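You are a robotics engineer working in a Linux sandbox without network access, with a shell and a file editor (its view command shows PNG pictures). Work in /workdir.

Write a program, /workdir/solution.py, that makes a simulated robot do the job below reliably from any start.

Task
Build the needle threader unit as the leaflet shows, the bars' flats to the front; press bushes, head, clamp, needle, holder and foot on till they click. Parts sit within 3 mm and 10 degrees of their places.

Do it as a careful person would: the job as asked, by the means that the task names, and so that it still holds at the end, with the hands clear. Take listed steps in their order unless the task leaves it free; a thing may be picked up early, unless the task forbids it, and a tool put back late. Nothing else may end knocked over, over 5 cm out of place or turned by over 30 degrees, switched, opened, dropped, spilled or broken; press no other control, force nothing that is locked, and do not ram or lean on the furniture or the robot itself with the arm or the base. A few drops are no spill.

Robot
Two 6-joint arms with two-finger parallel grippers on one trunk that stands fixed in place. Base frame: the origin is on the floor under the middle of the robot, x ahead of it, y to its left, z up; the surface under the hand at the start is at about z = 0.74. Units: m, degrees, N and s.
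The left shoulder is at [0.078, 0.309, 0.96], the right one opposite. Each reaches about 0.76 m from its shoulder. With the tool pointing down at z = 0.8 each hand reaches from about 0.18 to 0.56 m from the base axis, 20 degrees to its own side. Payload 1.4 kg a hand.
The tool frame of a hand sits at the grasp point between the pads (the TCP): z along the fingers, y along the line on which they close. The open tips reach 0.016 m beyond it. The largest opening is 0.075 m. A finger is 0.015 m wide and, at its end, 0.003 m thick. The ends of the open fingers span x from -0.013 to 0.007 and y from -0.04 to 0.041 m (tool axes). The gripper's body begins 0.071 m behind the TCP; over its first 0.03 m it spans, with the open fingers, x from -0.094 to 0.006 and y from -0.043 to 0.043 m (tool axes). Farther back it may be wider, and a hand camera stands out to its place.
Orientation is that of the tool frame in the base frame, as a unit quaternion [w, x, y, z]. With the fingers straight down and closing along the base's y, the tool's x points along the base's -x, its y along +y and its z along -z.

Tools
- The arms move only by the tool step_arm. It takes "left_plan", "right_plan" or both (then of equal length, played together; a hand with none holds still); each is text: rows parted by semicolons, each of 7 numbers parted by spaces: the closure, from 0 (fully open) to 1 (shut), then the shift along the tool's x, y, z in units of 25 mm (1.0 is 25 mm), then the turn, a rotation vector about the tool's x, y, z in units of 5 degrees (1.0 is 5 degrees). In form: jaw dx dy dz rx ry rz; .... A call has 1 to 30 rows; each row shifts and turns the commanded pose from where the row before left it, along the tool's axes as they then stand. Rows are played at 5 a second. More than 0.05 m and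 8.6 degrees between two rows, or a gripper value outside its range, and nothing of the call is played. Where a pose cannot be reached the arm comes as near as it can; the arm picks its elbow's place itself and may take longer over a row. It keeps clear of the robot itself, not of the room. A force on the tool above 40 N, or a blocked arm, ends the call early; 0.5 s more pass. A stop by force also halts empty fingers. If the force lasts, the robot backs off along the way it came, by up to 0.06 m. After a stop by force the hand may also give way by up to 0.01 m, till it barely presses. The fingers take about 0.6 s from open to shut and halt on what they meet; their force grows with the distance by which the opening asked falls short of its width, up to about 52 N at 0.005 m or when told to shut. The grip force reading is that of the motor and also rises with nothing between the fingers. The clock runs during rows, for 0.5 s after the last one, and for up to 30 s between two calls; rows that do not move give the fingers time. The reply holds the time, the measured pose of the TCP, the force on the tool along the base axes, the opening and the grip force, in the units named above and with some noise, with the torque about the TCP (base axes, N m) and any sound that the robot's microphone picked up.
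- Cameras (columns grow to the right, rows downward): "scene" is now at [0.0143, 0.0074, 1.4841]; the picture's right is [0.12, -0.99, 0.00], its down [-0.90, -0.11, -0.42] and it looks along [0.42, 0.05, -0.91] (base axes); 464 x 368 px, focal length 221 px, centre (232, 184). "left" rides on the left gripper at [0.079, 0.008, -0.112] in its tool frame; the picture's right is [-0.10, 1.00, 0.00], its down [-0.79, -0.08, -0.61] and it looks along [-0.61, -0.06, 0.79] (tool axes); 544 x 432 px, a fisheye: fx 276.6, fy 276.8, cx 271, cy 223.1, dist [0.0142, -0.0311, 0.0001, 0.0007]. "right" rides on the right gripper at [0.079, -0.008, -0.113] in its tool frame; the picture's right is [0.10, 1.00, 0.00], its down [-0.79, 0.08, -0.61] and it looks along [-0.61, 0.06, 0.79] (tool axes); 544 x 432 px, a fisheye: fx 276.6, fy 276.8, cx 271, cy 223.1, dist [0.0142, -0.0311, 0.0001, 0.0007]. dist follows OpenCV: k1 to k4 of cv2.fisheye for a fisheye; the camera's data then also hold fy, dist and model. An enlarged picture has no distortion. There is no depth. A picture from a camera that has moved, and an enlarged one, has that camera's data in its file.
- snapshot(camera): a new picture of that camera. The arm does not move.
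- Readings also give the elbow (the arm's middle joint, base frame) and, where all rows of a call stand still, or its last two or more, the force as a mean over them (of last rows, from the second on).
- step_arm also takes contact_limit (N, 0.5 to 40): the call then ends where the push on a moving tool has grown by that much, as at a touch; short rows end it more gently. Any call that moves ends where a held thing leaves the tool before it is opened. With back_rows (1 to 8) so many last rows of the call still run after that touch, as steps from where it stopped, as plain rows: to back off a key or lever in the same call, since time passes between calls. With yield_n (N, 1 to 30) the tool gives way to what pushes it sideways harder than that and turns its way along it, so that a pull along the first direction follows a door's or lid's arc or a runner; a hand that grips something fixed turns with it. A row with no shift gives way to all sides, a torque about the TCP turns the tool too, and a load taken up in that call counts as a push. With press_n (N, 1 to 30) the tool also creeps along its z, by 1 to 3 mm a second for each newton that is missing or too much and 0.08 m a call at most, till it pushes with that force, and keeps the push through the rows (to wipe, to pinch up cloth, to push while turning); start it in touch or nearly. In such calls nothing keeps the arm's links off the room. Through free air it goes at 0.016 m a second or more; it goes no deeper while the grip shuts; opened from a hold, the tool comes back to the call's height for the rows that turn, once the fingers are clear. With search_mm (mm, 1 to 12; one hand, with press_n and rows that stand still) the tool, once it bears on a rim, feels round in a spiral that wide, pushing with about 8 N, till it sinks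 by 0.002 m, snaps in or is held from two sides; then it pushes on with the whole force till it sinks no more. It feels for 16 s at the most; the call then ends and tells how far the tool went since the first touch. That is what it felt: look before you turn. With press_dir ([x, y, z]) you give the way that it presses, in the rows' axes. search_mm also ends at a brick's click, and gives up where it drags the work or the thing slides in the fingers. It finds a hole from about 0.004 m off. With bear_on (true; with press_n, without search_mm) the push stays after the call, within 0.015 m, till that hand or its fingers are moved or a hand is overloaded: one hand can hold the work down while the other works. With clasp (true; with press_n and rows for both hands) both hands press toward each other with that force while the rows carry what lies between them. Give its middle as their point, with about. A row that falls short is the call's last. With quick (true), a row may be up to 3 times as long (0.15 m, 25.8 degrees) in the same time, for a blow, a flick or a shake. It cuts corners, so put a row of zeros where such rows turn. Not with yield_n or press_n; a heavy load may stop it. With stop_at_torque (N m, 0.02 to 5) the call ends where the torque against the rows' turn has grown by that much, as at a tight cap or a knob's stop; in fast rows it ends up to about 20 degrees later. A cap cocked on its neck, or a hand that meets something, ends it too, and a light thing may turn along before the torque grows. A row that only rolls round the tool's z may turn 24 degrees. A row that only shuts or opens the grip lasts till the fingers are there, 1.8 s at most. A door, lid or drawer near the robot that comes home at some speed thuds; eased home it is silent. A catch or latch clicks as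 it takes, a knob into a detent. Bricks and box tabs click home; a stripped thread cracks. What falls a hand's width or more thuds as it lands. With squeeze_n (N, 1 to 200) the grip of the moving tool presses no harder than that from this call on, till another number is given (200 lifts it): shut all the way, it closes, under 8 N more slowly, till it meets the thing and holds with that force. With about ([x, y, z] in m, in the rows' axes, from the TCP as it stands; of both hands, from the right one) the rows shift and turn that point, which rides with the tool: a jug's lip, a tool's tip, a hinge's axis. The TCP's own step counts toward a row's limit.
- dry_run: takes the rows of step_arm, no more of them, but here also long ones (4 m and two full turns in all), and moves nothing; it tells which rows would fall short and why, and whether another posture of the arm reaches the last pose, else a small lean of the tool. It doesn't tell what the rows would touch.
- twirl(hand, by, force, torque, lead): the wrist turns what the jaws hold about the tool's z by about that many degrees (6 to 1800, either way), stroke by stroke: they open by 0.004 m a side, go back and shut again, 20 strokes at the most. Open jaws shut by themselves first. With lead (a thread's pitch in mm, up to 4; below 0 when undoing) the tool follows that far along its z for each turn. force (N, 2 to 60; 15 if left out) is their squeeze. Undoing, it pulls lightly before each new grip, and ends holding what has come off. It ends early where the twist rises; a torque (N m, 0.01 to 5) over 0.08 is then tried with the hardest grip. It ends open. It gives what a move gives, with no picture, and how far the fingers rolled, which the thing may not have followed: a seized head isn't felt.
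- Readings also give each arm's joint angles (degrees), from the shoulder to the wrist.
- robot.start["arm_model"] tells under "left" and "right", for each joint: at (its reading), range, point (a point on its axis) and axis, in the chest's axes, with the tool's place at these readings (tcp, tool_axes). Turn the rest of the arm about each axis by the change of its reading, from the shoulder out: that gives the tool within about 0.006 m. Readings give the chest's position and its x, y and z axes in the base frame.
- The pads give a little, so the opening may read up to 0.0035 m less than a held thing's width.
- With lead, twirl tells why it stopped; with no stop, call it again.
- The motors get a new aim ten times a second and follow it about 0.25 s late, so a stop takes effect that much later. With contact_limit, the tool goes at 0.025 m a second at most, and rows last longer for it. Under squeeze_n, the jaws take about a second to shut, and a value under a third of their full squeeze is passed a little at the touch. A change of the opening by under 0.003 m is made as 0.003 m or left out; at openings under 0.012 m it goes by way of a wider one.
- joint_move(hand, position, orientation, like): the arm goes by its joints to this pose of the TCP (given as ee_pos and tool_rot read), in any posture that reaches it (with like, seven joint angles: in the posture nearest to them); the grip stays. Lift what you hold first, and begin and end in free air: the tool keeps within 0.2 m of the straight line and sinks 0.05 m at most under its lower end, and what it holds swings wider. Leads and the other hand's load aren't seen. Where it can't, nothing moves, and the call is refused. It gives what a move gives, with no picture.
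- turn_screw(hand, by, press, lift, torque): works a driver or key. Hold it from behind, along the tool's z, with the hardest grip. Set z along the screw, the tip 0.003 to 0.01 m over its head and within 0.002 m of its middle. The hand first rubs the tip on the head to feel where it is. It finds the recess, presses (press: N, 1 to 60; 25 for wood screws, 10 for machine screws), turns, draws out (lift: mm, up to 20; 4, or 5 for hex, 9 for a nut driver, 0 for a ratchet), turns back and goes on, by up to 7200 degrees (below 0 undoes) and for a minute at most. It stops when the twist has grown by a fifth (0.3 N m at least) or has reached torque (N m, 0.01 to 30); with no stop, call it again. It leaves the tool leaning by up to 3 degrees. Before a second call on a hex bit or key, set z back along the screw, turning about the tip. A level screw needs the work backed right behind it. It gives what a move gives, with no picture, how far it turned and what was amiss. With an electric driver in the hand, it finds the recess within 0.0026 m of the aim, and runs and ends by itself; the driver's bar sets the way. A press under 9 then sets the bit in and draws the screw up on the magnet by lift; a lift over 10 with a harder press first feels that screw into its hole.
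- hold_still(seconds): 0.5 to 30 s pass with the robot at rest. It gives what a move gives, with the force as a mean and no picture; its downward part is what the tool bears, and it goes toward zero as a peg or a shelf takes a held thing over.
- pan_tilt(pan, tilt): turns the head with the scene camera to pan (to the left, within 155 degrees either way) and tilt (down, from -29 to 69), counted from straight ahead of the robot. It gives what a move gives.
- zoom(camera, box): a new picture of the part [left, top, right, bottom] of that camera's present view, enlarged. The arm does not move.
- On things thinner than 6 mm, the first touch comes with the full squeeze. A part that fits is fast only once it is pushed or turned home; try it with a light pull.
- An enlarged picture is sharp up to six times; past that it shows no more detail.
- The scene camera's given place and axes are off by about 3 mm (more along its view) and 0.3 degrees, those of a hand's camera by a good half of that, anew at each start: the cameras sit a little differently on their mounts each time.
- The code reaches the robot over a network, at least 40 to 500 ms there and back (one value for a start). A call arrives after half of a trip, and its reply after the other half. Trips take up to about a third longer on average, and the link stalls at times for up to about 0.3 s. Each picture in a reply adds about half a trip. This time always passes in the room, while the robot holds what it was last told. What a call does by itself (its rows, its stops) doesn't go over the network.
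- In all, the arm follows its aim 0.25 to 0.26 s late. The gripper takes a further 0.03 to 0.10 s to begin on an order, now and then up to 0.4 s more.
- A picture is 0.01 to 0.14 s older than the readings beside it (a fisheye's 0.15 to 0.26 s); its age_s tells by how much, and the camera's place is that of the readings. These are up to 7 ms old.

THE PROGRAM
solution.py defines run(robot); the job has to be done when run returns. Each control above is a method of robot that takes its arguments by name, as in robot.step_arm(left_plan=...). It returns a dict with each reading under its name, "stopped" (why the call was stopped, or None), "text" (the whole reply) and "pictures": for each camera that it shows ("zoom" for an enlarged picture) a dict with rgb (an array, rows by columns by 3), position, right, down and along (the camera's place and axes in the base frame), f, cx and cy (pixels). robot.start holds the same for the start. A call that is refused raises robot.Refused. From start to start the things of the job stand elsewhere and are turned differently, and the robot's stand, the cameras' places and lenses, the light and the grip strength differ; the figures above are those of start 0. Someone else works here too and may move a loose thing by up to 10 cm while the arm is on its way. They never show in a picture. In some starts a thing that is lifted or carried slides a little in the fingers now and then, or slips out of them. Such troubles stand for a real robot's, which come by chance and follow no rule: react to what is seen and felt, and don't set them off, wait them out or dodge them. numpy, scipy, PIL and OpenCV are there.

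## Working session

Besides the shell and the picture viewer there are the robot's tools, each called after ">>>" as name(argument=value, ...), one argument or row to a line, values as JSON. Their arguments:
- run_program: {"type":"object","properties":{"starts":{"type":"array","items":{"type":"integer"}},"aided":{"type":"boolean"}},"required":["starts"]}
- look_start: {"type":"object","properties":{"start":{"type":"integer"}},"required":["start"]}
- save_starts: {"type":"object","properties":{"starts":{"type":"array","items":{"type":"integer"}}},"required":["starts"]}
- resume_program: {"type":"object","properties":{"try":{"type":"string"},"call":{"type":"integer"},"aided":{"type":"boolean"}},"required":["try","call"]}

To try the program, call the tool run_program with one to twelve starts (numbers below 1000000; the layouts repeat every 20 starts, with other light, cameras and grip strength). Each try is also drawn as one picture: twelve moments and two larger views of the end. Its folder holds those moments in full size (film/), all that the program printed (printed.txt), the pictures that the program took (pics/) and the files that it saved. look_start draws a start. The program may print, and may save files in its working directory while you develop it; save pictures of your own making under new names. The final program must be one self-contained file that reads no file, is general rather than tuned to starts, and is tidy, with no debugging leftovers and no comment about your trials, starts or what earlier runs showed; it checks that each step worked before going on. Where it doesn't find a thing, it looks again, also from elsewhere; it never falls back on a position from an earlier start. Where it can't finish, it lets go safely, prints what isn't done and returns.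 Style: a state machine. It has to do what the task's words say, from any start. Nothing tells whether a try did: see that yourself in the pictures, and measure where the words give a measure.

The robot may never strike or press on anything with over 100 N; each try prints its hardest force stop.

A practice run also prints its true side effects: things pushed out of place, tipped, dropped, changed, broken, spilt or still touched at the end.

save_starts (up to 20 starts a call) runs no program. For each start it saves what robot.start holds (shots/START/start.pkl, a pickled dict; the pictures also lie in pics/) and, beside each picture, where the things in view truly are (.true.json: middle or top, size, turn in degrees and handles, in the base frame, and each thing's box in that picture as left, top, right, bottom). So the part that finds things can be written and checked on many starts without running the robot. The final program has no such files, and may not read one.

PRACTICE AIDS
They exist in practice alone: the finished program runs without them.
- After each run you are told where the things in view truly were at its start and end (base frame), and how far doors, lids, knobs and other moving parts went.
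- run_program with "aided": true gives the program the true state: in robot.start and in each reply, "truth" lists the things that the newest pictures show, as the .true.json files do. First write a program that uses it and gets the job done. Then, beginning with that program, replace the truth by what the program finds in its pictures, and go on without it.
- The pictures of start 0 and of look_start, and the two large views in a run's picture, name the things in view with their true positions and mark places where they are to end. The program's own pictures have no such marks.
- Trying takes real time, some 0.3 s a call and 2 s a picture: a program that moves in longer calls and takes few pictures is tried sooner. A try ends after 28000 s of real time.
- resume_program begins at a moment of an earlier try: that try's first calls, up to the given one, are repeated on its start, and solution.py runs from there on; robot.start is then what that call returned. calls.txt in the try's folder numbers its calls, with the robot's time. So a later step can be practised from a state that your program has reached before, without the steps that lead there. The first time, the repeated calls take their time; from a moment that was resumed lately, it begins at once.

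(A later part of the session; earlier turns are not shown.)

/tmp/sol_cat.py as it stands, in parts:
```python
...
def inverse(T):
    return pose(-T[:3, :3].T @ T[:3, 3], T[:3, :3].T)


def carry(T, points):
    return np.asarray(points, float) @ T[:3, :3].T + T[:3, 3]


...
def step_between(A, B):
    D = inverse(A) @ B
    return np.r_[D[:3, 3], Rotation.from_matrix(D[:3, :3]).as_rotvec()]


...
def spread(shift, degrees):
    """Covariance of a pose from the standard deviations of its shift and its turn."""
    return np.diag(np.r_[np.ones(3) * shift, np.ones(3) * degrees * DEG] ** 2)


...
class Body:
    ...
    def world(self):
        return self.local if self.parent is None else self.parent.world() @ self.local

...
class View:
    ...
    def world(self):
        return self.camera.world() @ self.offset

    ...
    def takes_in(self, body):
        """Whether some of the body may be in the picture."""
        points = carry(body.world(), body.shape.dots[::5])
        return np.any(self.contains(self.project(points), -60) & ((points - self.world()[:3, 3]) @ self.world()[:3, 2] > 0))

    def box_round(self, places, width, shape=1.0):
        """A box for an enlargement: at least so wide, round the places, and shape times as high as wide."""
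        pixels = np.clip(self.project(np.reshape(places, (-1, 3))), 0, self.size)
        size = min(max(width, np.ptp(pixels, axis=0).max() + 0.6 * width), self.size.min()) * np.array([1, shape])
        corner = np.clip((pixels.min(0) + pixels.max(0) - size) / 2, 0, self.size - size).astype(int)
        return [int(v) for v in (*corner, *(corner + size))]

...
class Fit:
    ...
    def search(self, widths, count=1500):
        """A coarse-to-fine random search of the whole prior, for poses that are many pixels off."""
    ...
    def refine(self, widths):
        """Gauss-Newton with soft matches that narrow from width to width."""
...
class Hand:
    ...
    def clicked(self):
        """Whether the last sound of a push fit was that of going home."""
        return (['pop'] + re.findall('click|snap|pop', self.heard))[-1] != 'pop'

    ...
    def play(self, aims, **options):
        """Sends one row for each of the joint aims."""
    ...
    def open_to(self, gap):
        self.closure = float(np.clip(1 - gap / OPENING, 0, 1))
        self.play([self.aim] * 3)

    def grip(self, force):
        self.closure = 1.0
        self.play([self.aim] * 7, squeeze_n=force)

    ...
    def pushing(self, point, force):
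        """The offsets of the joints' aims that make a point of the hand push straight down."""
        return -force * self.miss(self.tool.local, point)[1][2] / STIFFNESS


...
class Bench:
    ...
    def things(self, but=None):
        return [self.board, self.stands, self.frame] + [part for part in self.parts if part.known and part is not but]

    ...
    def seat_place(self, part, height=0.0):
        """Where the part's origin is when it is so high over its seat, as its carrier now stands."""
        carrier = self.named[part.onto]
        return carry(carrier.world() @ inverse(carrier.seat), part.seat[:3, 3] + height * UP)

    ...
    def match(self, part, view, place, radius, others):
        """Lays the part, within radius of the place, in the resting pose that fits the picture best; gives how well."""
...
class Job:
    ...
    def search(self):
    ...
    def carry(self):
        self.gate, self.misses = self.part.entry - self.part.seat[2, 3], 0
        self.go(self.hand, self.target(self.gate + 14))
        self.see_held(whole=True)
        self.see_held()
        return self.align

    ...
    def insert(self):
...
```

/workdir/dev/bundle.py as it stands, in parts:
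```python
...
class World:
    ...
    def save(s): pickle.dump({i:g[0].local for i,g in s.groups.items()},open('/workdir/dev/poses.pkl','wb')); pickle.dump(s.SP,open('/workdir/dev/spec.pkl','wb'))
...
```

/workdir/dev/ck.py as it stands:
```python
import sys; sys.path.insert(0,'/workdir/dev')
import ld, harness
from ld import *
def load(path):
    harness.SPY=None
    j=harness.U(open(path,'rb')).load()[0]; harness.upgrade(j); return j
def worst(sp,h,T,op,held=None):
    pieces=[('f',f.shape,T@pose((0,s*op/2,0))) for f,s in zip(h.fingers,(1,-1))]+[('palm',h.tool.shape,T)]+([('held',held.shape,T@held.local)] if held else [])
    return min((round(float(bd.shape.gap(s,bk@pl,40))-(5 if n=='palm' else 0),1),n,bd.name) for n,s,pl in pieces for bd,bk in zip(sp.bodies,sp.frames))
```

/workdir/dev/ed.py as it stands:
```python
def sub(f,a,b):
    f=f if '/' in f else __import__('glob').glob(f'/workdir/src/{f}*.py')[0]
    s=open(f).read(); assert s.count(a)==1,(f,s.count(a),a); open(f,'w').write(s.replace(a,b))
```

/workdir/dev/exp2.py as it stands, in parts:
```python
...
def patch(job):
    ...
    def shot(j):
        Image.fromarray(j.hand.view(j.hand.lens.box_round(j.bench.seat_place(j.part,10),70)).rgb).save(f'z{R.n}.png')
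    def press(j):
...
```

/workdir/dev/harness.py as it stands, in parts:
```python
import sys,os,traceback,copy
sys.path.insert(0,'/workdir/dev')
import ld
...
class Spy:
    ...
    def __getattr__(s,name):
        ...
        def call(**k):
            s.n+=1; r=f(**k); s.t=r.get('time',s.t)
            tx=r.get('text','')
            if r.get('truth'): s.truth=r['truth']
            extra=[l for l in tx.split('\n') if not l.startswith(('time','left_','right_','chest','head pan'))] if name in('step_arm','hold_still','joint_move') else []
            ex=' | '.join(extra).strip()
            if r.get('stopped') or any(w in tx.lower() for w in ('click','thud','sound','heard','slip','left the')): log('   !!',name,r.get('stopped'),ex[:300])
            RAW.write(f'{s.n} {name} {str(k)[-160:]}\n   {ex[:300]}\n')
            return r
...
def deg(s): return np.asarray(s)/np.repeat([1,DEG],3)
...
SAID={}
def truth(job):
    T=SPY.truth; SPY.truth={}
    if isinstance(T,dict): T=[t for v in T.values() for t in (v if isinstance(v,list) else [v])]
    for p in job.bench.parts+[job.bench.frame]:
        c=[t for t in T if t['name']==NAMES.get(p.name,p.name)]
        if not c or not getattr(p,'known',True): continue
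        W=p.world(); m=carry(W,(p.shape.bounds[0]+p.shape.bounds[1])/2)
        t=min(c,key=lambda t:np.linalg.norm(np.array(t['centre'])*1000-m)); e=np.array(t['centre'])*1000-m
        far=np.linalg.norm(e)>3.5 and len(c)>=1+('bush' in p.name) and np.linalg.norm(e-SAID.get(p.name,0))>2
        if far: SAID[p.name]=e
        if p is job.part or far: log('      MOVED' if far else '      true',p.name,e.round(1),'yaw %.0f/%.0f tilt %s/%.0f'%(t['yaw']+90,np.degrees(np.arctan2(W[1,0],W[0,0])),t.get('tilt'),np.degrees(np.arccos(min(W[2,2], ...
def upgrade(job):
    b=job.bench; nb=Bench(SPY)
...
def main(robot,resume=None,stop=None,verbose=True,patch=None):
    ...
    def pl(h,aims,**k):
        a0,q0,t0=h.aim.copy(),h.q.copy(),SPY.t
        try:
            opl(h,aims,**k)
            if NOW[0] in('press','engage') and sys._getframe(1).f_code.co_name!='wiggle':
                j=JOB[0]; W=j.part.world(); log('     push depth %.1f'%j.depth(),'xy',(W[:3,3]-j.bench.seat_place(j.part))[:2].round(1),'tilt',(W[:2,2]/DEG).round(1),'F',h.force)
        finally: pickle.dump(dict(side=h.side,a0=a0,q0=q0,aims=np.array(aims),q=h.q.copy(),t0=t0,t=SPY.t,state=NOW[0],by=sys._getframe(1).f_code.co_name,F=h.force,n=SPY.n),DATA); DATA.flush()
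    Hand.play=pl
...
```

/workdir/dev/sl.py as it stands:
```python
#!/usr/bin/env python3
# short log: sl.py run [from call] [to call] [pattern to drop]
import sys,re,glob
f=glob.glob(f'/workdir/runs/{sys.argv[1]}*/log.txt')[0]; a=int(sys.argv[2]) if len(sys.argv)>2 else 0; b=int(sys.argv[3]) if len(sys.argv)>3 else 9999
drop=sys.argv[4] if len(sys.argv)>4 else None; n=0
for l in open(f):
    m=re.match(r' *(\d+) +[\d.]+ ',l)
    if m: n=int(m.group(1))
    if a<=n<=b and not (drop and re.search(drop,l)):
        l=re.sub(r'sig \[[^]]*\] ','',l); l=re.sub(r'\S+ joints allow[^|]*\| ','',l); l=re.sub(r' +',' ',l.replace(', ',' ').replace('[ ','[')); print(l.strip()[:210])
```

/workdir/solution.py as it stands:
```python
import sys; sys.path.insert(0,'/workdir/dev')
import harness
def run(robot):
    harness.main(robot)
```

```bash
cd /workdir; for s in 103 105 109; do echo == $s; python3 dev/sl.py 028_start$s 0 999 'nudge|alt part|# real|settle|fit |slide' | sed -n '3,45p' | cut -c1-150; done
```

```text
== 103
8 7.1 MOVED needle bar [0.9 2.4 -2.6] yaw 0/-0 tilt 0/0 [421. -180. 818.]
8 7.1 MOVED return spring [-1.1 2.4 -2.4] yaw 0/-0 tilt 0/0 [420. 155. 772.]
8 7.1 MOVED oil ring [0.4 2.1 -2.9] yaw 0/-0 tilt 0/0 [350. -180. 764.]
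8 7.1 MOVED foot [1.5 1.8 -2.8] yaw 0/-0 tilt 0/0 [285. -310. 765.]
27 45.5 CHOOSE
27 45.5 SEARCH rear bush
35 46.7 PLAN rear bush
35 46.7 APPROACH rear bush right (-45 0) (45 0) at [418. 53. 755.]
40 61.8 MOVED rear bush [-0.3 2.6 -2.9] yaw 60/0 tilt 0/0 [418. 56. 761.]
40 61.8 MOVED front bush [-1.2 2.7 -2.9] yaw 9/0 tilt 0/0 [458. 168. 761.]
41 61.8 true rear bush [-0.6 2.3 -2.4] yaw 60/7 tilt 0/1
41 61.8 GRASP rear bush
46 70.6 true rear bush [-0.6 2.2 -2.7] yaw 60/7 tilt 0/0
49 74.4 true rear bush [-0.8 2.1 -1.9] yaw 60/7 tilt 0/0
49 74.4 LIFT rear bush gap 14.9 off [51.08 113.33 -86.73] tilt [0.1 -0.15] yaw 7.6 hold [1.02 -0.99 0.52 -0.27 -0.23 1. ]
50 77.5 CARRY rear bush gap 14.9 off [54.83 113.62 -64.15] tilt [-0.29 -0.38] yaw 7.4
53 87.9 true rear bush [0.1 2.3 -3.7] yaw 142/89 tilt 0/0
54 87.9 true rear bush [0.2 2.3 -3. ] yaw 142/90 tilt 0/1
54 87.9 ALIGN rear bush gap 14.9 off [-1.31 -0.21 22.36] tilt [-0.02 0.51] yaw 89.8 hold [0.96 -0.97 0.5 -0.18 0.04 1.05]
59 94.5 true rear bush [0.1 2.6 -3.1] yaw 145/93 tilt 0/0
59 94.5 ENGAGE rear bush gap 14.9 off [0.72 0.56 13.42] tilt [0.06 -0.27] yaw 93.4
60 96.4 push depth 7.6 xy [-0.6 -1. ] tilt [0.8 0.3] F [-1.2 -0.5 1. ]
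61 97.8 push depth 7.3 xy [-0.8 -1. ] tilt [0.9 0.3] F [-1.8 -3.1 3. ]
62 99.2 push depth 2.9 xy [-0.4 -0.7] tilt [1.2 0.5] F [-0.4 -0.3 1.2]
62 99.2 INSERT rear bush gap 14.9 off [-0.43 -0.66 2.89] tilt [1.18 0.55] yaw 93.3
63 101.8 PRESS rear bush gap 14.9 off [0.16 -0.51 1.97] tilt [-0.2 0.25] yaw 90.4
64 103.0 push depth 1.7 xy [-0.1 0.3] tilt [-0.1 0.2] F [1.45 0.96 4.02]
65 104.2 push depth 0.9 xy [-0.3 0.5] tilt [-0.1 0.3] F [-0.06 -0.15 7.08]
66 105.4 push depth 0.8 xy [-0.3 0.8] tilt [-0.1 0.2] F [1.06 0.64 12.43]
67 106.6 push depth 0.3 xy [-0.5 0.9] tilt [-0.1 0.2] F [1.96 1.4 20.33]
68 107.8 push depth -0.9 xy [-0.5 1.3] tilt [-0.2 0.2] F [0.66 -0.28 23.26]
69 109.1 push depth -1.8 xy [-1.2 0.3] tilt [0. 0.3] F [0.56 0.37 25.76]
70 110.3 push depth -2.6 xy [-1.4 -0.8] tilt [0.1 0.4] F [0.34 -0.24 29.24]
71 111.9 push depth 0.7 xy [-0.6 -0.6] tilt [-0.1 0.1] F [-1.8 -0.1 0.5]
71 111.9 BACK_OFF rear bush gap 14.9 off [-0.6 -0.58 0.74] tilt [-0.06 0.13] yaw 90.5
73 114.9 true rear bush [-0.4 2.2 -2.9] yaw 143/90 tilt 0/0
74 114.9 true rear bush [-0.4 2.1 -2.5] yaw 143/90 tilt 0/0
74 114.9 ALIGN rear bush gap 14.9 off [1.32 1.03 17.79] tilt [-0.27 -0.12] yaw 90.4 hold [0.99 -0.95 0.5 -0.07 -0.21 1.06]
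90 134.5 true rear bush [0.4 2.2 -3. ] yaw 143/91 tilt 0/0
96 140.9 true rear bush [0.5 2.6 -2.5] yaw 142/90 tilt 0/0
101 146.4 true rear bush [0.2 2.7 -2.7] yaw 144/92 tilt 0/0
104 150.5 ENGAGE rear bush gap 14.9 off [0.59 0.84 12.91] tilt [0.14 0.3 ] yaw 89.5
105 151.9 push depth 8.2 xy [-0.2 -0.2] tilt [0.7 0.7] F [-1.9 -1.6 1.6]
== 105
8 8.8 MOVED needle bar [-3. 0.9 4.5] yaw 0/0 tilt 0/0 [471. -130. 818.]
8 8.8 MOVED shaft [-3.5 0.9 5. ] yaw 0/0 tilt 0/0 [470. 140. 812.]
8 8.8 MOVED presser spring [-3.5 1. 4.8] yaw 0/0 tilt 0/0 [400. -195. 778.]
8 8.8 MOVED return spring [-3.1 0.9 4.8] yaw 0/0 tilt 0/0 [470. 205. 772.]
8 8.8 MOVED oil ring [-3.5 1. 4.3] yaw 0/0 tilt 0/0 [400. -130. 764.]
8 8.8 MOVED lever [-3.1 1.2 4.9] yaw 0/0 tilt 0/0 [400. 155. 766.]
8 8.8 MOVED presser collar [-3.6 1. 4.8] yaw 0/0 tilt 0/0 [400. -260. 765.]
8 8.8 MOVED stop collar [-3.1 1. 4.8] yaw 0/0 tilt 0/0 [400. 230. 765.]
8 8.8 MOVED head [-2.7 0.7 4.8] yaw 0/0 tilt 0/0 [345. 136. 767.]
8 8.8 MOVED clamp [-3.5 1. 4.8] yaw 0/0 tilt 0/0 [340. -136. 770.]
8 8.8 MOVED holder [-3.8 1. 5. ] yaw 0/0 tilt 0/0 [338. -195. 771.]
8 8.8 MOVED foot [-3.2 1. 4.4] yaw 0/0 tilt 0/0 [335. -260. 765.]
13 18.7 MOVED frame [-3.3 1. 4.9] yaw 0/0 tilt 0/0 [400. 5. 818.]
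15 22.2 MOVED needle [-3.5 1.1 4.9] yaw 0/0 tilt 0/0 [280. -130. 772.]
27 51.0 CHOOSE
27 51.0 SEARCH rear bush
35 52.3 PLAN rear bush
35 52.3 APPROACH rear bush left (-90 16) (-45 16) at [234. 144. 748.]
40 70.9 MOVED rear bush [-3.3 1.1 4.3] yaw 67/-0 tilt 0/0 [231. 145. 761.]
40 70.9 MOVED front bush [ 8.3 277.2 5.3] yaw 67/-113 tilt 0/74 [231. 145. 761.]
41 70.9 true rear bush [-3.2 1.2 4.5] yaw 67/-3 tilt 0/0
41 70.9 GRASP rear bush
44 77.4 true rear bush [-3.3 1.4 4.6] yaw 67/-3 tilt 0/0
48 83.0 true rear bush [-3.1 1.5 5.4] yaw 67/-4 tilt 0/0
48 83.0 LIFT rear bush gap 14.5 off [-186.11 151.6 -86.89] tilt [0.24 0.17] yaw -3.7 hold [-0.03 0.51 0.5 -0.07 -0. 0.42]
49 86.5 CARRY rear bush gap 14.5 off [-186.15 151.62 -64.09] tilt [0.28 0.13] yaw -3.7
52 96.8 true rear bush [-2.9 0.7 4.1] yaw 116/45 tilt 1/1
52 96.8 MOVED front bush [193.3 122.2 114.3] yaw 116/-113 tilt 1/74 [416. -10. 870.]
53 96.8 true rear bush [-2.9 0.9 4.6] yaw 116/45 tilt 1/1
53 96.8 ALIGN rear bush gap 14.5 off [-1.48 -2.92 21.92] tilt [0.51 -0.55] yaw 45.4 hold [-0.09 0.59 0.53 -0.06 0.07 0.58]
69 119.5 true rear bush [-3.4 1.2 4.8] yaw 113/42 tilt 1/1
69 119.5 MOVED front bush [196.3 124.2 107.3] yaw 113/-113 tilt 1/74 [419. -8. 863.]
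76 128.4 true rear bush [-3.1 1.3 4.5] yaw 114/43 tilt 0/0
77 130.4 ENGAGE rear bush gap 14.5 off [0.71 -0.54 13.78] tilt [-0.44 -0.13] yaw 42.2
78 132.0 push depth 6.9 xy [-0.6 0.8] tilt [0. -0.6] F [-1.7 0.8 0.4]
79 133.6 push depth 2.4 xy [-0.6 1.3] tilt [0.4 -0.9] F [-2.7 1.7 0.6]
79 133.6 INSERT rear bush gap 14.5 off [-0.55 1.3 2.44] tilt [0.43 -0.86] yaw 42.3
80 136.1 PRESS rear bush gap 14.5 off [-0.07 0.58 1.79] tilt [-0.22 -0.26] yaw 44.9
81 137.5 push depth 1.0 xy [0.1 0.8] tilt [-0.2 -0.3] F [-0.12 -0.23 3.23]
82 138.9 push depth 0.6 xy [-0.1 0.8] tilt [-0. -0.3] F [-0.12 0.11 7.62]
83 140.2 push depth 0.1 xy [-0.4 0.3] tilt [-0.1 -0.3] F [0.6 -1.05 13.56]
84 141.7 push depth -0.4 xy [-1. 0.6] tilt [0. -0.4] F [-0.64 0.09 18.92]
85 143.0 push depth -3.4 xy [-2.7 1.8] tilt [0.5 -0.7] F [0.64 -0.69 23.83]
== 109
8 8.7 MOVED needle bar [3.2 0.8 2.5] yaw 0/0 tilt 0/0 [421. -180. 818.]
8 8.7 MOVED shaft [3.3 0.8 2.9] yaw 0/0 tilt 0/0 [420. 90. 812.]
8 8.7 MOVED presser spring [2.5 1.1 2.7] yaw 0/0 tilt 0/0 [350. -245. 778.]
8 8.7 MOVED return spring [3.9 0.8 2.7] yaw 0/0 tilt 0/0 [420. 155. 772.]
8 8.7 MOVED oil ring [2.8 1.1 2.2] yaw 0/0 tilt 0/0 [350. -180. 764.]
8 8.7 MOVED lever [3.7 1.3 2.8] yaw 0/0 tilt 0/0 [350. 105. 766.]
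8 8.7 MOVED presser collar [2.3 1.1 2.7] yaw 0/0 tilt 0/0 [350. -310. 765.]
8 8.7 MOVED stop collar [4. 1.1 2.7] yaw 0/0 tilt 0/0 [350. 180. 765.]
8 8.7 MOVED head [3.1 1. 2.7] yaw 0/0 tilt 0/0 [294. 86. 767.]
8 8.7 MOVED clamp [2.7 1.3 2.8] yaw 0/0 tilt 0/0 [290. -186. 770.]
8 8.7 MOVED holder [2.2 1.3 3. ] yaw 0/0 tilt 0/0 [288. -245. 771.]
8 8.7 MOVED foot [2.8 1.3 2.3] yaw 0/0 tilt 0/0 [285. -310. 765.]
13 18.9 MOVED frame [3.2 1.1 2.8] yaw 0/0 tilt 0/0 [350. -45. 818.]
15 22.3 MOVED needle [2.8 1.5 2.9] yaw 0/0 tilt 0/0 [230. -180. 772.]
27 50.3 CHOOSE
27 50.3 SEARCH rear bush
35 51.6 PLAN rear bush
35 51.6 APPROACH rear bush right (74 8) (45 8) at [234. -258. 750.]
40 68.2 MOVED rear bush [2.6 1.5 2.3] yaw 206/-1 tilt 0/0 [237. -256. 761.]
40 68.2 MOVED front bush [3.8 1.3 2.2] yaw -41/0 tilt 0/0 [267. 9. 761.]
41 68.2 true rear bush [2.8 1.6 1.9] yaw 206/1 tilt 0/1
41 68.2 GRASP rear bush
46 77.6 true rear bush [2.5 1.8 1.9] yaw 206/3 tilt 0/0
49 81.9 true rear bush [3. 1.6 2.6] yaw 206/3 tilt 0/0
49 81.9 LIFT rear bush gap 14.7 off [-130.46 -199.22 -86.21] tilt [-0.1 0.21] yaw 2.9 hold [-0.23 -0.9 0.42 -0.15 0.01 3.67]
50 85.4 CARRY rear bush gap 14.7 off [-130.06 -199.08 -62.46] tilt [-0.25 0.44] yaw 3.2
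52 91.8 true rear bush [3. 1.7 1.9] yaw 173/-30 tilt 0/0
53 91.8 true rear bush [2.9 1.7 2.2] yaw 173/-30 tilt 0/0
53 91.8 ALIGN rear bush gap 14.7 off [1.21 -0.71 20.22] tilt [0.19 -0.03] yaw -30.1 hold [-0.22 -0.96 0.45 -0.19 0.06 3.71]
60 102.3 true rear bush [3.7 1.3 2.8] yaw 172/-31 tilt 0/0
60 102.3 ENGAGE rear bush gap 14.7 off [0.4 0.75 12.67] tilt [0.44 -0.03] yaw -31.3
61 104.5 push depth 7.6 xy [-1.1 -0.2] tilt [1. 0.6] F [-1.3 -1.7 1.8]
62 106.0 push depth 7.5 xy [-1.1 -0.3] tilt [1. 0.6] F [-3.1 -3.1 2.6]
63 107.6 push depth 7.4 xy [-1.2 0.1] tilt [1. 0.6] F [-0.7 -0.7 4.2]
64 110.9 wiggle 0.5 depth 7.4 -> 1.5 [0.94 -0.13 -5.85] F [-1.4 -0.7 1.8]
64 110.9 INSERT rear bush gap 14.7 off [-0.55 -0.2 1.52] tilt [1.55 0.88] yaw -31.2
65 113.3 PRESS rear bush gap 14.7 off [0.02 -0.11 1.57] tilt [0.21 0.35] yaw -29.8
66 114.6 push depth 1.3 xy [-0.7 0.2] tilt [0.3 0.2] F [0.11 -0.35 3.73]
67 116.0 push depth 1.0 xy [-0.7 0.1] tilt [0.3 0.2] F [-0.47 -0.49 7.23]
68 117.3 push depth 0.6 xy [-0.2 -0.5] tilt [0.2 0.2] F [-1.04 -1.04 13.34]
69 118.7 push depth 0.3 xy [-1.3 0.7] tilt [0.2 0.2] F [-0.34 -0.96 18.75]
70 120.0 push depth -0.4 xy [-1.3 0.6] tilt [0.4 0.3] F [-0.22 -0.63 24.27]
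71 121.3 push depth -3.0 xy [-2.5 0. ] tilt [0.7 0.6] F [0.07 -0.95 26.27]
```

```bash
cd /workdir; cat > dev/presses.py <<'E'
#!/usr/bin/env python3
import sys,re,glob
for f in sorted(glob.glob(f'/workdir/runs/{sys.argv[1]}*/log.txt')):
    print(f.split('/')[3]); cur=None; ap=''; cnt={}
    for l in open(f):
        m=re.match(r' *(\d+) +[\d.]+ +(.*)',l)
        if not m: continue
        n,t=m.groups()
        if t.startswith('APPROACH'): ap=re.sub(r' at .*','',t[9:])
        if t.startswith('PRESS'):
            cnt[ap]=cnt.get(ap,0)+1; cur=f' {n} {ap} z0 '+re.search(r'off \[ *\S+ +\S+ +([-\d.]+)',t).group(1)+':'
        elif cur and t.startswith('push'):
            cur+=' %s@%.0f'%(t.split()[2],float(re.search(r'([-\d.]+) *\]$',t).group(1)))
        elif '!!' in t:
            s=' <'+('BLOCK' if 'blocked' in t else t.split('heard:')[-1].strip()[:30])+'>'
            if cur: cur+=s
            else: print('    ',n,s)
        elif cur and t[0].isupper():
            if cnt[ap]<=int(sys.argv[2]) or '<snap' in cur: print(cur)
            cur=None
E
python3 dev/presses.py 028 2
```

```text
028_start100
 79 rear bush right (30, 12) (45, 12) z0 0.95: 0.6@2 0.8@7 0.5@13 0.2@19 <snap> -1.9@24 -0.6@1
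028_start101
 78 rear bush left (29, 12) (-30, 12) z0 1.81: 2.1@4 2.0@7 1.8@12 1.7@19 -0.4@23 -2.5@26 -4.6@28 1.0@2
 98 rear bush left (29, 12) (-30, 12) z0 1.88: 1.7@4 1.6@8 1.7@13 1.4@18 -0.9@24 -3.0@26 -4.6@29 1.1@3
 142 rear bush left (29, 12) (-30, 12) z0 1.88: 2.0@5 2.0@8 1.7@14 1.7@19 <snap> -0.9@24 0.9@1
 183 front bush left (15, 20) (-15, 20) z0 1.7: 1.7@4 1.6@8 1.4@13 1.5@19 <snap> -1.8@23 0.5@2
     259  <pop>
     261  <snap>
 588 head left (-90, 30) (-90, 30) z0 6.75: 6.5@4 6.0@7 4.3@12 <snap> -0.9@16 -0.4@0
 631 clamp left (0, 20) (0, 20) z0 1.84: 2.2@4 1.6@8 1.5@13 <snap> 0.4@19 0.6@2
 671 needle left (-90, 20) (-90, 20) z0 1.91: 2.1@3 1.8@7 <snap> 0.6@13 1.0@1
 713 holder left (0, 20) (0, 20) z0 6.26: 6.2@5 5.6@8 3.8@13 <snap> -1.0@19 -0.5@2
 749 foot left (0, 30) (0, 30) z0 0.99: 1.0@3 0.4@8 -0.9@13 -1.8@19 -6.8@23 -6.8@25 -6.9@28 0.4@2
 766 foot left (0, 30) (0, 30) z0 0.82: 0.9@2 0.2@8 -0.5@13 -1.1@19 -6.6@23 -6.9@25 -6.9@27 0.7@2
028_start102
 89 rear bush left (0, 20) (-30, 20) z0 1.42: 1.8@3 1.9@8 2.1@13 2.3@19 -0.3@24 -4.5@26 <BLOCK>
 125 rear bush left (0, 20) (-30, 20) z0 1.37: 1.6@6 1.6@12 1.9@17 0.3@22 -3.0@27 -4.6@30 <BLOCK>
 200 rear bush left (0, 20) (-30, 20) z0 1.48: 1.7@7 1.9@12 1.9@17 <snap | stops so far: 4> -0.2@22 0.3@4
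028_start103
 63 rear bush right (-45, 0) (45, 0) z0 1.97: 1.7@4 0.9@7 0.8@12 0.3@20 -0.9@23 -1.8@26 -2.6@29 0.7@0
 110 rear bush right (-45, 0) (45, 0) z0 2.04: 1.5@2 1.0@6 0.6@11 0.2@17 -1.2@22 -2.1@26 -2.7@29 0.7@-1
028_start104
 77 rear bush left (-45, 20) (-15, 20) z0 1.16: 1.0@4 -0.1@7 -0.6@15 -1.8@18 <snap> -4.5@22 0.2@-3
 117 front bush left (0, 20) (-15, 20) z0 0.93: 0.6@6 -0.2@8 -0.8@14 -1.7@18 <snap> -5.4@23 0.3@3
     317  <pop>
     319  <snap>
 748 head left (-90, 25) (-90, 25) z0 5.88: 5.4@3 3.8@7 1.0@11 <snap> -3.8@16 0.6@-2
 798 clamp left (0, 25) (0, 25) z0 2.16: 0.9@3 0.3@7 -0.7@12 -1.6@17 <snap> -4.8@22 0.5@2
028_start105
 80 rear bush left (-90, 16) (-45, 16) z0 1.79: 1.0@3 0.6@8 0.1@14 -0.4@19 -3.4@24 -6.9@26 -8.2@29 0.5@2
 110 rear bush left (-90, 16) (-45, 16) z0 1.3: 0.8@4 0.3@8 -0.2@14 -0.7@18 -3.8@24 -5.0@27 -8.4@29 -0.1@1
028_start107
 68 rear bush left (-45, 20) (-30, 20) z0 1.68: 0.8@3 0.2@8 -0.4@13 -1.0@19 <snap> -3.5@24 <pop> 1.4@3
 91 rear bush left (-45, 20) (-30, 20) z0 1.46: 0.9@3 0.5@8 -0.3@13 -1.2@19 -3.4@23 -8.1@26 <BLOCK>
028_start109
 65 rear bush right (74, 8) (45, 8) z0 1.57: 1.3@4 1.0@7 0.6@13 0.3@19 -0.4@24 -3.0@26 -5.6@28 0.8@3
 84 rear bush right (74, 8) (45, 8) z0 1.38: 1.2@5 0.7@8 0.3@13 0.1@18 -1.1@23 -2.7@27 -5.7@29 0.1@3
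028_start110
 71 rear bush left (-29, 16) (-30, 16) z0 1.45: 0.6@4 -0.1@7 -0.8@12 -1.5@17 <snap> -4.3@22 0.1@-0
 131 front bush left (15, 16) (-15, 16) z0 1.17: 0.7@4 0.3@8 -0.2@12 -1.1@19 -3.5@22 -6.4@25 -8.7@27 0.1@-1
 155 front bush left (15, 16) (-15, 16) z0 1.54: 1.0@3 0.4@9 -0.2@13 -0.8@18 -3.8@24 -5.1@25 -8.4@28 0.1@2
 262 front bush left (15, 16) (-15, 16) z0 1.29: 1.1@4 0.7@8 -0.1@12 -0.8@17 -2.9@22 <snap> -4.7@25 0.5@-0
 725 head left (-90, 30) (-90, 30) z0 5.27: 5.3@4 4.2@7 1.8@11 <snap> -3.2@16 -1.1@1
 768 clamp left (0, 20) (0, 20) z0 1.14: 0.9@3 0.3@8 -0.2@13 <snap> -2.2@18 -0.1@2
 803 needle left (-8, 20) (-8, 20) z0 1.65: 1.2@4 0.1@7 <snap> -1.1@12 0.5@2
 844 holder left (0, 20) (0, 20) z0 4.98: 5.3@5 3.9@8 <snap> -2.9@12 -0.5@2
 896 foot left (0, 35) (0, 35) z0 0.07: 0.0@4 -0.9@7 -2.5@12 -3.3@18 -9.6@22 -10.5@24 -10.9@28 0.1@3
 923 foot left (0, 35) (0, 35) z0 0.18: -0.4@5 -1.9@8 -3.2@13 -5.1@19 -10.9@22 -11.4@25 -11.6@27 -0.3@3
028_start111
 63 rear bush left (-75, 12) (-30, 12) z0 2.02: 2.3@4 2.2@8 1.8@14 1.5@20 -0.7@23 -1.0@27 -3.8@28 0.9@1
 91 rear bush left (-75, 12) (-30, 12) z0 2.07: 1.9@4 2.0@9 2.0@14 1.7@18 -0.3@23 -1.3@27 -4.1@29 0.9@2
```

```bash
cd /workdir; python3 dev/sl.py 028_start105 80 116 'nudge|# real|settle|slide|front' | cut -c1-170; python3 dev/sl.py 028_start101 749 775 'nudge|# real|settle|slide' | cut -c1-150
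```

```text
80 136.1 PRESS rear bush gap 14.5 off [-0.07 0.58 1.79] tilt [-0.22 -0.26] yaw 44.9
81 137.5 push depth 1.0 xy [0.1 0.8] tilt [-0.2 -0.3] F [-0.12 -0.23 3.23]
82 138.9 push depth 0.6 xy [-0.1 0.8] tilt [-0. -0.3] F [-0.12 0.11 7.62]
83 140.2 push depth 0.1 xy [-0.4 0.3] tilt [-0.1 -0.3] F [0.6 -1.05 13.56]
84 141.7 push depth -0.4 xy [-1. 0.6] tilt [0. -0.4] F [-0.64 0.09 18.92]
85 143.0 push depth -3.4 xy [-2.7 1.8] tilt [0.5 -0.7] F [0.64 -0.69 23.83]
86 144.3 push depth -6.9 xy [-4.3 1.8] tilt [0.8 -1.1] F [-0.11 0.01 25.93]
87 145.7 push depth -8.2 xy [-3.9 2.1] tilt [0.8 -1. ] F [1.46 -1.41 28.89]
88 147.4 push depth 0.5 xy [-0.8 0.1] tilt [-0.1 -0.4] F [-2.2 1.2 1.5]
88 147.4 BACK_OFF rear bush gap 14.5 off [-0.79 0.06 0.49] tilt [-0.08 -0.45] yaw 44.8
90 150.7 fit W all 0.50/2412 part 0.50/90 left [0.1 0.3 0.2 -0.0 -0.0 -0.0] rear bush [-0.0 0.0 -0.1 0.1 -0.0 -0.2]
90 150.7 true rear bush [-3.7 0.1 4.7] yaw 116/45 tilt 1/1
90 150.7 alt part 0.50/94 [-0.1 0.2 -0.3 1.1 0.0 0.1]
91 150.7 fit Z all 0.62/1129 part 0.76/173 left [-0.2 -0.2 0.4 0.0 0.0 0.0] rear bush [-0.1 0.1 0.1 -0.1 0.1 -0.4]
91 150.7 true rear bush [-2.8 0.4 4.8] yaw 116/45 tilt 1/1
91 150.7 alt part 0.77/174 [-0.1 0.3 0.2 -0.1 0.1 -0.1]
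91 150.7 ALIGN rear bush gap 14.5 off [-0.59 0.57 14.71] tilt [0.26 -0.51] yaw 44.5 hold [-0.1 0.63 0.55 -0.16 0.11 0.01]
99 162.1 fit Z all 0.62/1107 part 0.78/172 left [0.4 0.9 -0.2 -0.0 0.0 -0.1] rear bush [-0.0 0.2 0.1 -0.1 0.1 -0.2]
99 162.1 true rear bush [-3.6 0.5 4.8] yaw 115/45 tilt 1/0
99 162.1 alt part 0.77/174 [-0.0 0.3 0.2 -0.1 0.1 -0.2]
104 169.7 ENGAGE rear bush gap 14.5 off [0.82 -1.2 13.91] tilt [0.02 0.19] yaw 46.8
105 171.3 push depth 7.9 xy [-0.1 0.2] tilt [0.7 -0.2] F [-3.5 3. 1.7]
106 172.9 push depth 7.6 xy [-0.4 -0.2] tilt [0.6 -0.3] F [-2.9 3.3 1. ]
107 174.5 push depth 7.6 xy [0.2 0.4] tilt [0.6 -0.4] F [-1.3 0.9 3.3]
108 177.9 wiggle 0.5 depth 7.6 -> 6.7 [-0.82 -0.11 -0.91] F [-3.3 3.9 3.4]
109 181.3 wiggle 1.2 depth 6.7 -> 0.9 [0.19 0.3 -5.86] F [-4.1 2.9 1. ]
109 181.3 INSERT rear bush gap 14.5 off [-0.74 0.79 0.88] tilt [1.16 -0.87] yaw 46.8
110 183.6 PRESS rear bush gap 14.5 off [-0.28 0.47 1.3 ] tilt [-0.25 0.01] yaw 45.2
111 185.0 push depth 0.8 xy [-0.1 0.3] tilt [-0.1 -0. ] F [1.09 -1.05 4.36]
112 186.3 push depth 0.3 xy [-0.2 0.1] tilt [-0.2 0.1] F [0.53 -0.49 7.73]
113 187.7 push depth -0.2 xy [-0.4 0.8] tilt [-0. -0.] F [-0.39 0.49 13.52]
114 189.0 push depth -0.7 xy [-0.7 0.7] tilt [-0.1 -0.2] F [0.71 -1.14 18.4 ]
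115 190.4 push depth -3.8 xy [-2.7 1.9] tilt [0.4 -0.5] F [0.25 0.01 23.74]
116 191.8 push depth -5.0 xy [-2.3 2.9] tilt [0.4 -0.5] F [1.33 -1.32 27.08]
749 1250.9 PRESS foot gap 14.9 off [0.45 -0.54 0.99] tilt [-0.26 0.22] yaw -0.2
750 1252.1 push depth 1.0 xy [1.4 0.3] tilt [-0.3 0.1] F [-0.01 0.34 2.9 ]
751 1253.3 push depth 0.4 xy [1.8 0.7] tilt [-0.1 0.1] F [-1.07 0.63 7.51]
752 1254.5 push depth -0.9 xy [0.3 -0.1] tilt [0.1 -0.2] F [-1.24 0.26 13.3 ]
753 1255.7 push depth -1.8 xy [-1.4 0.3] tilt [0.4 -0.3] F [-0.92 0.29 19.27]
754 1256.8 push depth -6.8 xy [-3. 0.2] tilt [1.1 -0.8] F [-0.37 0.19 22.82]
755 1258.0 push depth -6.8 xy [-2.3 1.4] tilt [1.1 -0.8] F [-1.3 -0.09 25.06]
756 1259.2 push depth -6.9 xy [-2.4 1.2] tilt [1.1 -0.9] F [-0.58 -0.23 27.52]
757 1261.2 push depth 0.4 xy [0.3 -0.8] tilt [-0.3 0. ] F [-2.2 0.9 2.5]
757 1261.2 BACK_OFF foot gap 14.9 off [-0.11 -0.54 0.4 ] tilt [-0.26 0.03] yaw -0.3
759 1263.9 fit W all 0.54/1933 part 0.56/114 left [0.2 -0.6 -0.2 0.1 -0.0 0.1] foot [-0.0 -0.1 -0.0 0.1 0.2 0.2] presser b [-0.0 -0.4 0.7] needle ba [
759 1263.9 true foot [1.4 0.3 -1.2] yaw 0/0 tilt 0/0
759 1263.9 alt part 0.60/116 [-0.1 -0.1 -0.0 0.1 1.8 0.2]
760 1263.9 fit Z all 0.59/1939 part 0.66/105 left [0.0 -0.3 -0.0 -0.0 -0.0 0.0] foot [0.0 -0.1 0.1 0.1 0.3 -0.3] presser b [-0.1 -0.3 1.2] needle ba [
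760 1263.9 true foot [1.4 0.5 -1.3] yaw 0/0 tilt 0/0
760 1263.9 alt part 0.64/104 [-0.6 -0.1 0.5 0.2 0.7 -0.3]
760 1263.9 ALIGN foot gap 14.9 off [-0.21 -0.92 13.52] tilt [0.16 0.03] yaw -0.3 hold [-0.56 0.08 0.35 0.34 -1.15 -0.13]
763 1267.6 fit Z all 0.55/1877 part 0.66/101 left [0.0 0.0 0.0 0.0 0.0 -0.0] foot [0.0 -0.1 0.1 -0.0 0.1 -0.2] presser b [-0.0 -0.3 1.4] needle ba [0.
763 1267.6 true foot [1.2 0.5 -2. ] yaw -1/-0 tilt 0/0
763 1267.6 alt part 0.66/100 [-0.7 -0.1 0.5 -0.1 0.2 -0.3]
763 1267.6 ENGAGE foot gap 14.9 off [-1.05 0.06 10.15] tilt [0.08 -0.21] yaw -0.8
764 1269.5 push depth 4.2 xy [-0.1 -0.1] tilt [0.8 -0.7] F [-1. 0.9 0.8]
765 1270.9 push depth 0.9 xy [0.1 0.5] tilt [1.2 -1. ] F [-1. 1.2 1.7]
765 1270.9 INSERT foot gap 14.9 off [-0.83 0.63 0.88] tilt [1.15 -0.98] yaw -0.8
766 1272.9 PRESS foot gap 14.9 off [-0.35 -1.42 0.82] tilt [-0.28 0.31] yaw -0.3
767 1274.1 push depth 0.9 xy [1.4 0.3] tilt [-0.3 0.2] F [-0.36 0.37 2.38]
768 1275.3 push depth 0.2 xy [0.9 -0.1] tilt [-0.1 0.1] F [-1.43 1.09 7.67]
769 1276.5 push depth -0.5 xy [-0.6 -0.5] tilt [0.1 -0.1] F [-0.66 0.22 13.12]
770 1277.6 push depth -1.1 xy [-1.2 -0.3] tilt [0.3 -0.3] F [-0.82 0.12 18.65]
771 1278.8 push depth -6.6 xy [-2.5 1. ] tilt [1. -0.7] F [-0.4 -0.63 22.79]
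772 1280.0 push depth -6.9 xy [-3. 0.4] tilt [1.1 -0.8] F [-0.3 -0.12 25.39]
773 1281.2 push depth -6.9 xy [-3.1 0.4] tilt [1.1 -0.8] F [-0.82 0.03 27.45]
774 1283.2 push depth 0.7 xy [0.9 -0.8] tilt [-0.2 0.1] F [-0.6 1.3 2.2]
774 1283.2 BACK_OFF foot gap 14.9 off [-0.04 -0.7 0.65] tilt [-0.19 0.12] yaw -0.2
```

```bash
cd /workdir; python3 dev/sl.py 028_start101 250 263 'nudge|# real|settle|alt|MOVED' | cut -c1-150; python3 dev/sl.py 028_start104 312 321 'nudge|# real|settle|alt|MOVED' | cut -c1-150; ls runs/028_start105/ck
python3 - <<'E'
import sys; sys.path.insert(0,'/workdir/dev')
from ed import sub
D='/workdir/dev/harness.py'
sub(D,"    for p in job.bench.parts+[job.bench.frame]:\n","    for p in [job.bench.frame]+job.bench.parts:\n")
sub(D,"e=np.array(t['centre'])*1000-m\n","e=np.array(t['centre'])*1000-m\n        if p is job.bench.frame: SAID.setdefault('off',e)\n        if 'off' not in SAID: return\n        e=e-SAID['off']\n")
sub(D,"            if r.get('truth'): s.truth=r['truth']\n","            if r.get('truth'): s.truth=r['truth']\n            if 'left_ft_torque' in r: s.last=r\n")
sub(D,"'tilt',(W[:2,2]/DEG).round(1),'F',h.force)\n        finally","'tilt',(W[:2,2]/DEG).round(1),'M',np.array(SPY.last[h.name+'_ft_torque']),'F',h.force)\n        finally")
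E
```

```text
251 396.5 fit Z all 0.65/1359 part 0.83/138 left [-0.3 0.7 0.2 -0.1 -0.0 -0.1] needle ba [-0.2 -0.3 -0.1 -0.3 -0.1 0.2] presser b [0.1 0.0 -2.4]
251 396.5 true needle bar [1.1 0.1 -1.3] yaw -1/-0 tilt 1/0
252 398.1 ENGAGE needle bar gap 5.9 off [0.91 -0.71 83.1 ] tilt [0.17 -0.26] yaw -0.4
253 399.4 push depth 77.0 xy [-0. 0.7] tilt [0.8 -0.7] F [-0.9 0.9 0.1]
254 400.8 push depth 74.5 xy [-0.2 0.7] tilt [1.1 -0.9] F [-0.4 0.2 0.7]
254 400.8 INSERT needle bar gap 5.9 off [-0.16 0.71 74.47] tilt [1.14 -0.86] yaw -0.2
255 403.6 slide 15 miss [-0.46 0.21 2.01 -0.16 -0.36 0.04] F [1.7 -1.6 -0.1] gap 5.9
256 406.4 slide 15 miss [0.04 -0.3 -0.13 0.03 -0.02 0.03] F [0.4 -0.7 0.6] gap 5.9
257 409.2 slide 15 miss [0.16 0.26 0.12 -0.18 -0.38 0.13] F [0.2 0.6 0.5] gap 5.9
258 412.0 slide 15 miss [0.73 1.26 0.99 -0.17 -0.34 0.22] F [-0.5 0.2 0.8] gap 5.9
259 414.6 !! step_arm None heard: pop
259 414.6 slide 12 miss [-0.35 0.22 -2.68 -0.1 -0.12 0.05] F [-0.5 -0.4 1.6] gap 5.9
260 416.4 slide 3 miss [-0.15 0.09 -0.79 0.08 0.12 -0.06] F [-0.7 0.2 1. ] gap 5.9
260 416.4 RELEASE needle bar gap 5.9 off [0.35 -0.22 -0.2 ] tilt [-0.11 0.08] yaw 0.1
261 417.7 !! step_arm None heard: snap
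262 420.9 slide 35 miss [-2.22 0.63 1.04 -0.01 0. -0.2 ] F [1.8 0.6 0.4] gap 21.1
262 420.9 CHECK needle bar
263 420.9 fit Z all 0.76/1177 part 0.85/233 left [-0.1 0.6 0.1 -0.1 -0.0 -0.0] needle ba [-0.0 0.1 0.4 -0.1 -0.5 1.7] presser b [0.1 0.2 -1.5]
263 420.9 true needle bar [2.3 0.4 -2. ] yaw 1/2 tilt 0/1
263 420.9 CHOOSE needle bar
263 420.9 PLAN shaft
263 420.9 APPROACH shaft left (0 30) (0 30) at [468. 240. 755.]
315 463.6 fit Z all 0.61/1804 part 0.85/90 right [0.5 1.4 0.1 -0.1 0.1 -0.2] presser b [0.2 -0.2 0.0 -0.2 0.2 1.1]
315 463.6 true presser bar [-4.1 1.6 4. ] yaw 1/-1 tilt 4/5
317 466.7 !! step_arm None heard: pop
319 469.4 !! step_arm None heard: snap
0027_choose_.pkl
0027_search_rear_bush.pkl
0035_plan_rear_bush.pkl
0049_carry_rear_bush.pkl
0053_align_rear_bush.pkl
0080_press_rear_bush.pkl
0091_align_rear_bush.pkl
0110_press_rear_bush.pkl
0121_align_rear_bush.pkl
0137_press_rear_bush.pkl
0148_align_rear_bush.pkl
0163_press_rear_bush.pkl
0174_align_rear_bush.pkl
0184_press_rear_bush.pkl
0195_align_rear_bush.pkl
0204_press_rear_bush.pkl
```

```bash
cd /workdir; cat > dev/exp3.py <<'E'
import sys; sys.path.insert(0,'/workdir/dev')
import harness
from harness import *
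def patch(job):
    log=harness.log; R=harness.SPY; cnt=[0]
    def shot(j,tag):
        h,p=j.hand,j.part; loc=p.local; keep=copy.deepcopy(h.errors)
        Image.fromarray(h.view(h.lens.box_round(j.bench.seat_place(p,10),80)).rgb).save(f'z{R.n}.png')
        view=h.view(h.lens.box_round([j.bench.seat_place(p,8),carry(j.bench.frame.world(),(0,5,96))],130))
        T0=h.tool.local; h.tool.cov=spread(4,1); p.cov=spread(1,2)
        bodies=[b for b in j.bench.things() if view.takes_in(b)]
        f=Fit([view],bodies,bodies+h.screens,[h.tool,p]); f.search([6,3]); f.refine([3,2,1.5,1,1])
        W=inverse(j.bench.frame.world())@p.world()
        log('  SEEN',tag,'off',W[:3,3]-p.seat[:3,3],'tilt',W[:2,2]/DEG,'hand',deg(step_between(T0,h.tool.local)).round(1),'inhand',deg(step_between(loc,p.local)).round(1),[(t['centre'][2],t['tilt']) for t in R.truth if 'bush' in t['name']])
        p.local=loc; h.tool.local=T0
    def press(j):
        hand,part=j.hand,j.part; base=hand.q; cnt[0]+=1; pt=part.local[:3,3]; hand.heard=''
        shot(j,'0')
        for force in (8,16,21,24,27,30,33):
            if hand.clicked(): break
            hand.play([base+hand.pushing(pt,force)]*3)
            if force in(21,27,33): shot(j,force)
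        if not hand.clicked():
            b=hand.aim
            for joint in (3,4,5):
                for sg in (1,-1):
                    if not hand.clicked(): log('rock',joint,sg); hand.play([b+np.eye(6)[joint]*sg*2.5*DEG]*2+[b])
        shot(j,'end')
        a=hand.aim; hand.play([a+(base-a)*s for s in np.linspace(0.15,0.85,6)])
        log('open'); hand.open_to(22); hand.play([base]); log('grip'); hand.grip(200)
        if cnt[0]>=4: return None
        j.misses=0
        return j.back_off
    Job.press=lambda j:(harness.NOW.__setitem__(0,'press'),press(j))[1]
def run(robot):
    harness.main(robot,resume='/workdir/runs/028_start105/ck/0080_press_rear_bush.pkl',patch=patch)
E
cp dev/exp3.py solution.py
```

```text
(no output)
```

>>> resume_program(
  try="028_start105",
  call=80,
  aided=true,
)

```text
start 105: the program crashed; ended at 136 s after 0 calls; force stops 0; side effects: tu bush1 is still touched; picture: runs/029_start105/film.png
truly, at the start (base frame, m): threader shaft middle [0.47, 0.14, 0.812], turned -90.0 degrees; needle bar middle [0.471, -0.13, 0.818], turned -90.0 degrees; presser bar middle [0.471, -0.195, 0.835], turned -90.0 degrees; oil ring middle [0.4, -0.13, 0.764], turned -90.0 degrees; presser spring middle [0.4, -0.195, 0.778], turned -90.0 degrees; presser collar middle [0.4, -0.26, 0.765], turned -90.0 degrees; return spring middle [0.47, 0.205, 0.772], turned -90.0 degrees; threader lever middle [0.4, 0.155, 0.766], turned -90.0 degrees; stop collar middle [0.4, 0.23, 0.765], turned -90.0 degrees; bronze bush middle [0.231, 0.145, 0.761], turned -23.0 degrees; bronze bush middle [0.523, 0.094, 0.761], turned 126.0 degrees; threader head middle [0.345, 0.136, 0.767], turned -90.0 degrees; needle clamp middle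 [0.34, -0.136, 0.77], turned -90.0 degrees; foot holder middle [0.338, -0.195, 0.771], turned -90.0 degrees; zigzag foot middle [0.335, -0.26, 0.765], turned -90.0 degrees; head frame middle [0.4, 0.005, 0.818], turned -90.0 degrees
truly, at the end (base frame, m): threader shaft middle [0.47, 0.14, 0.812], turned -90.0 degrees; needle bar middle [0.471, -0.13, 0.818], turned -90.0 degrees; presser bar middle [0.471, -0.195, 0.835], turned -90.0 degrees; oil ring middle [0.4, -0.13, 0.764], turned -90.0 degrees; presser spring middle [0.4, -0.195, 0.778], turned -90.0 degrees; presser collar middle [0.4, -0.26, 0.765], turned -90.0 degrees; threader lever middle [0.4, 0.155, 0.766], turned -90.0 degrees; stop collar middle [0.4, 0.23, 0.765], turned -90.0 degrees; bronze bush middle [0.417, -0.007, 0.85], turned 26.0 degrees; bronze bush middle [0.523, 0.094, 0.761], turned 126.0 degrees; threader head middle [0.344, 0.136, 0.767], turned -90.0 degrees; needle clamp middle [0.34, -0.136, 0.77], turned -90.0 degrees; foot holder middle [0.338, -0.195, 0.771], turned -90.0 degrees; zigzag foot middle [0.335, -0.26, 0.765], turned -90.0 degrees; head frame middle [0.4, 0.005, 0.818], turned -90.0 degrees; threader parts board middle [0.375, 0.005, 0.758], turned -90.0 degrees
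Traceback (most recent call last):
  File "solution.py", line 36, in run
    harness.main(robot,resume='/workdir/runs/028_start105/ck/0080_press_rear_bush.pkl',patch=patch)
    ~~~~~~~~~~~~^^^^^^^^^^^^^^^^^^^^^^^^^^^^^^^^^^^^^^^^^^^^^^^^^^^^^^^^^^^^^^^^^^^^^^^^^^^^^^^^^^^
  File "/workdir/dev/harness.py", line 97, in main
    job,state,n=U(open(resume,'rb')).load(); SPY.n=n; upgrade(job)
                                                      ~~~~~~~^^^^^
  File "/workdir/dev/harness.py", line 45, in upgrade
    for k,v in vars(Job(SPY) if SPY else job).items(): vars(job).setdefault(k,v)
                    ~~~^^^^^
  File "/tmp/sol_cat.py", line 1254, in __init__
    self.hands = [Hand(robot, 'left'), Hand(robot, 'right')]
                  ~~~~^^^^^^^^^^^^^^^
  File "/tmp/sol_cat.py", line 741, in __init__
    self.mount = inverse(forward(self.side, self.q)) @ camera_pose(robot.start['pictures'][name])
                                                                   ~~~~~~~~~~~~~~~~~~~~~~~^^^^^^
KeyError: 'left'
```

```bash
cd /workdir; python3 dev/sl.py 029 0 999 'nudge|# real|settle|alt|MOVED|fit |true|slide|wiggle|ALIGN|ENGAGE|INSERT' | cut -c1-190
```

```text
(no output)
```

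```bash
cd /workdir; python3 - <<'E'
import sys; sys.path.insert(0,'/workdir/dev')
from ed import sub
D='/workdir/dev/harness.py'
sub(D,"    for k,v in vars(Job(SPY) if SPY else job).items(): vars(job).setdefault(k,v)","    fresh=Job(type('R',(),dict(start=pickle.load(open('/workdir/shots/0/start.pkl','rb')))))\n    for old,new in zip([job,b]+job.hands,[fresh,nb]+fresh.hands):\n        for k,v in vars(new).items(): vars(old).setdefault(k,v)")
E
cd dev; python3 -c "
import ck; j=ck.load('/workdir/runs/028_start105/ck/0080_press_rear_bush.pkl'); print(j.part.name)"; du -sh ../runs/028_start101/ck
```

```text
rear bush
3.6M	../runs/028_start101/ck
```

>>> resume_program(
  try="028_start105",
  call=80,
  aided=true,
)

```text
start 105: the program ran to its end; ended at 433 s after 207 calls; force stops 1, the hardest at 48 N; side effects: tu bush1 is still touched; picture: runs/030_start105/film.png
truly, at the start (base frame, m): threader shaft middle [0.47, 0.14, 0.812], turned -90.0 degrees; needle bar middle [0.471, -0.13, 0.818], turned -90.0 degrees; presser bar middle [0.471, -0.195, 0.835], turned -90.0 degrees; oil ring middle [0.4, -0.13, 0.764], turned -90.0 degrees; presser spring middle [0.4, -0.195, 0.778], turned -90.0 degrees; presser collar middle [0.4, -0.26, 0.765], turned -90.0 degrees; return spring middle [0.47, 0.205, 0.772], turned -90.0 degrees; threader lever middle [0.4, 0.155, 0.766], turned -90.0 degrees; stop collar middle [0.4, 0.23, 0.765], turned -90.0 degrees; bronze bush middle [0.231, 0.145, 0.761], turned -23.0 degrees; bronze bush middle [0.523, 0.094, 0.761], turned 126.0 degrees; threader head middle [0.345, 0.136, 0.767], turned -90.0 degrees; needle clamp middle [0.34, -0.136, 0.77], turned -90.0 degrees; foot holder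 middle [0.338, -0.195, 0.771], turned -90.0 degrees; zigzag foot middle [0.335, -0.26, 0.765], turned -90.0 degrees; head frame middle [0.4, 0.005, 0.818], turned -90.0 degrees
truly, at the end (base frame, m): threader shaft middle [0.471, 0.14, 0.812], turned -90.0 degrees; needle bar middle [0.471, -0.13, 0.818], turned -90.0 degrees; presser bar middle [0.471, -0.195, 0.835], turned -90.0 degrees; oil ring middle [0.4, -0.13, 0.764], turned -90.0 degrees; presser spring middle [0.4, -0.195, 0.778], turned -90.0 degrees; presser collar middle [0.4, -0.26, 0.765], turned -90.0 degrees; return spring middle [0.47, 0.205, 0.772], turned -90.0 degrees; threader lever middle [0.4, 0.155, 0.766], turned -90.0 degrees; bronze bush middle [0.418, -0.006, 0.849], turned 27.0 degrees; bronze bush middle [0.523, 0.094, 0.761], turned 126.0 degrees; threader head middle [0.345, 0.136, 0.767], turned -90.0 degrees; needle clamp middle [0.34, -0.136, 0.77], turned -90.0 degrees; machine needle middle [0.28, -0.13, 0.772], turned -90.0 degrees; foot holder middle [0.338, -0.195, 0.771], turned -90.0 degrees; zigzag foot middle [0.335, -0.26, 0.765], turned -90.0 degrees; head frame middle [0.401, 0.005, 0.818], turned -90.0 degrees
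back_off was cut short: stopped in row 27 (left hand): the force on the tool passed its limit at 48 N (the readings are from after the stop); the commanded pose is now the measured one
```

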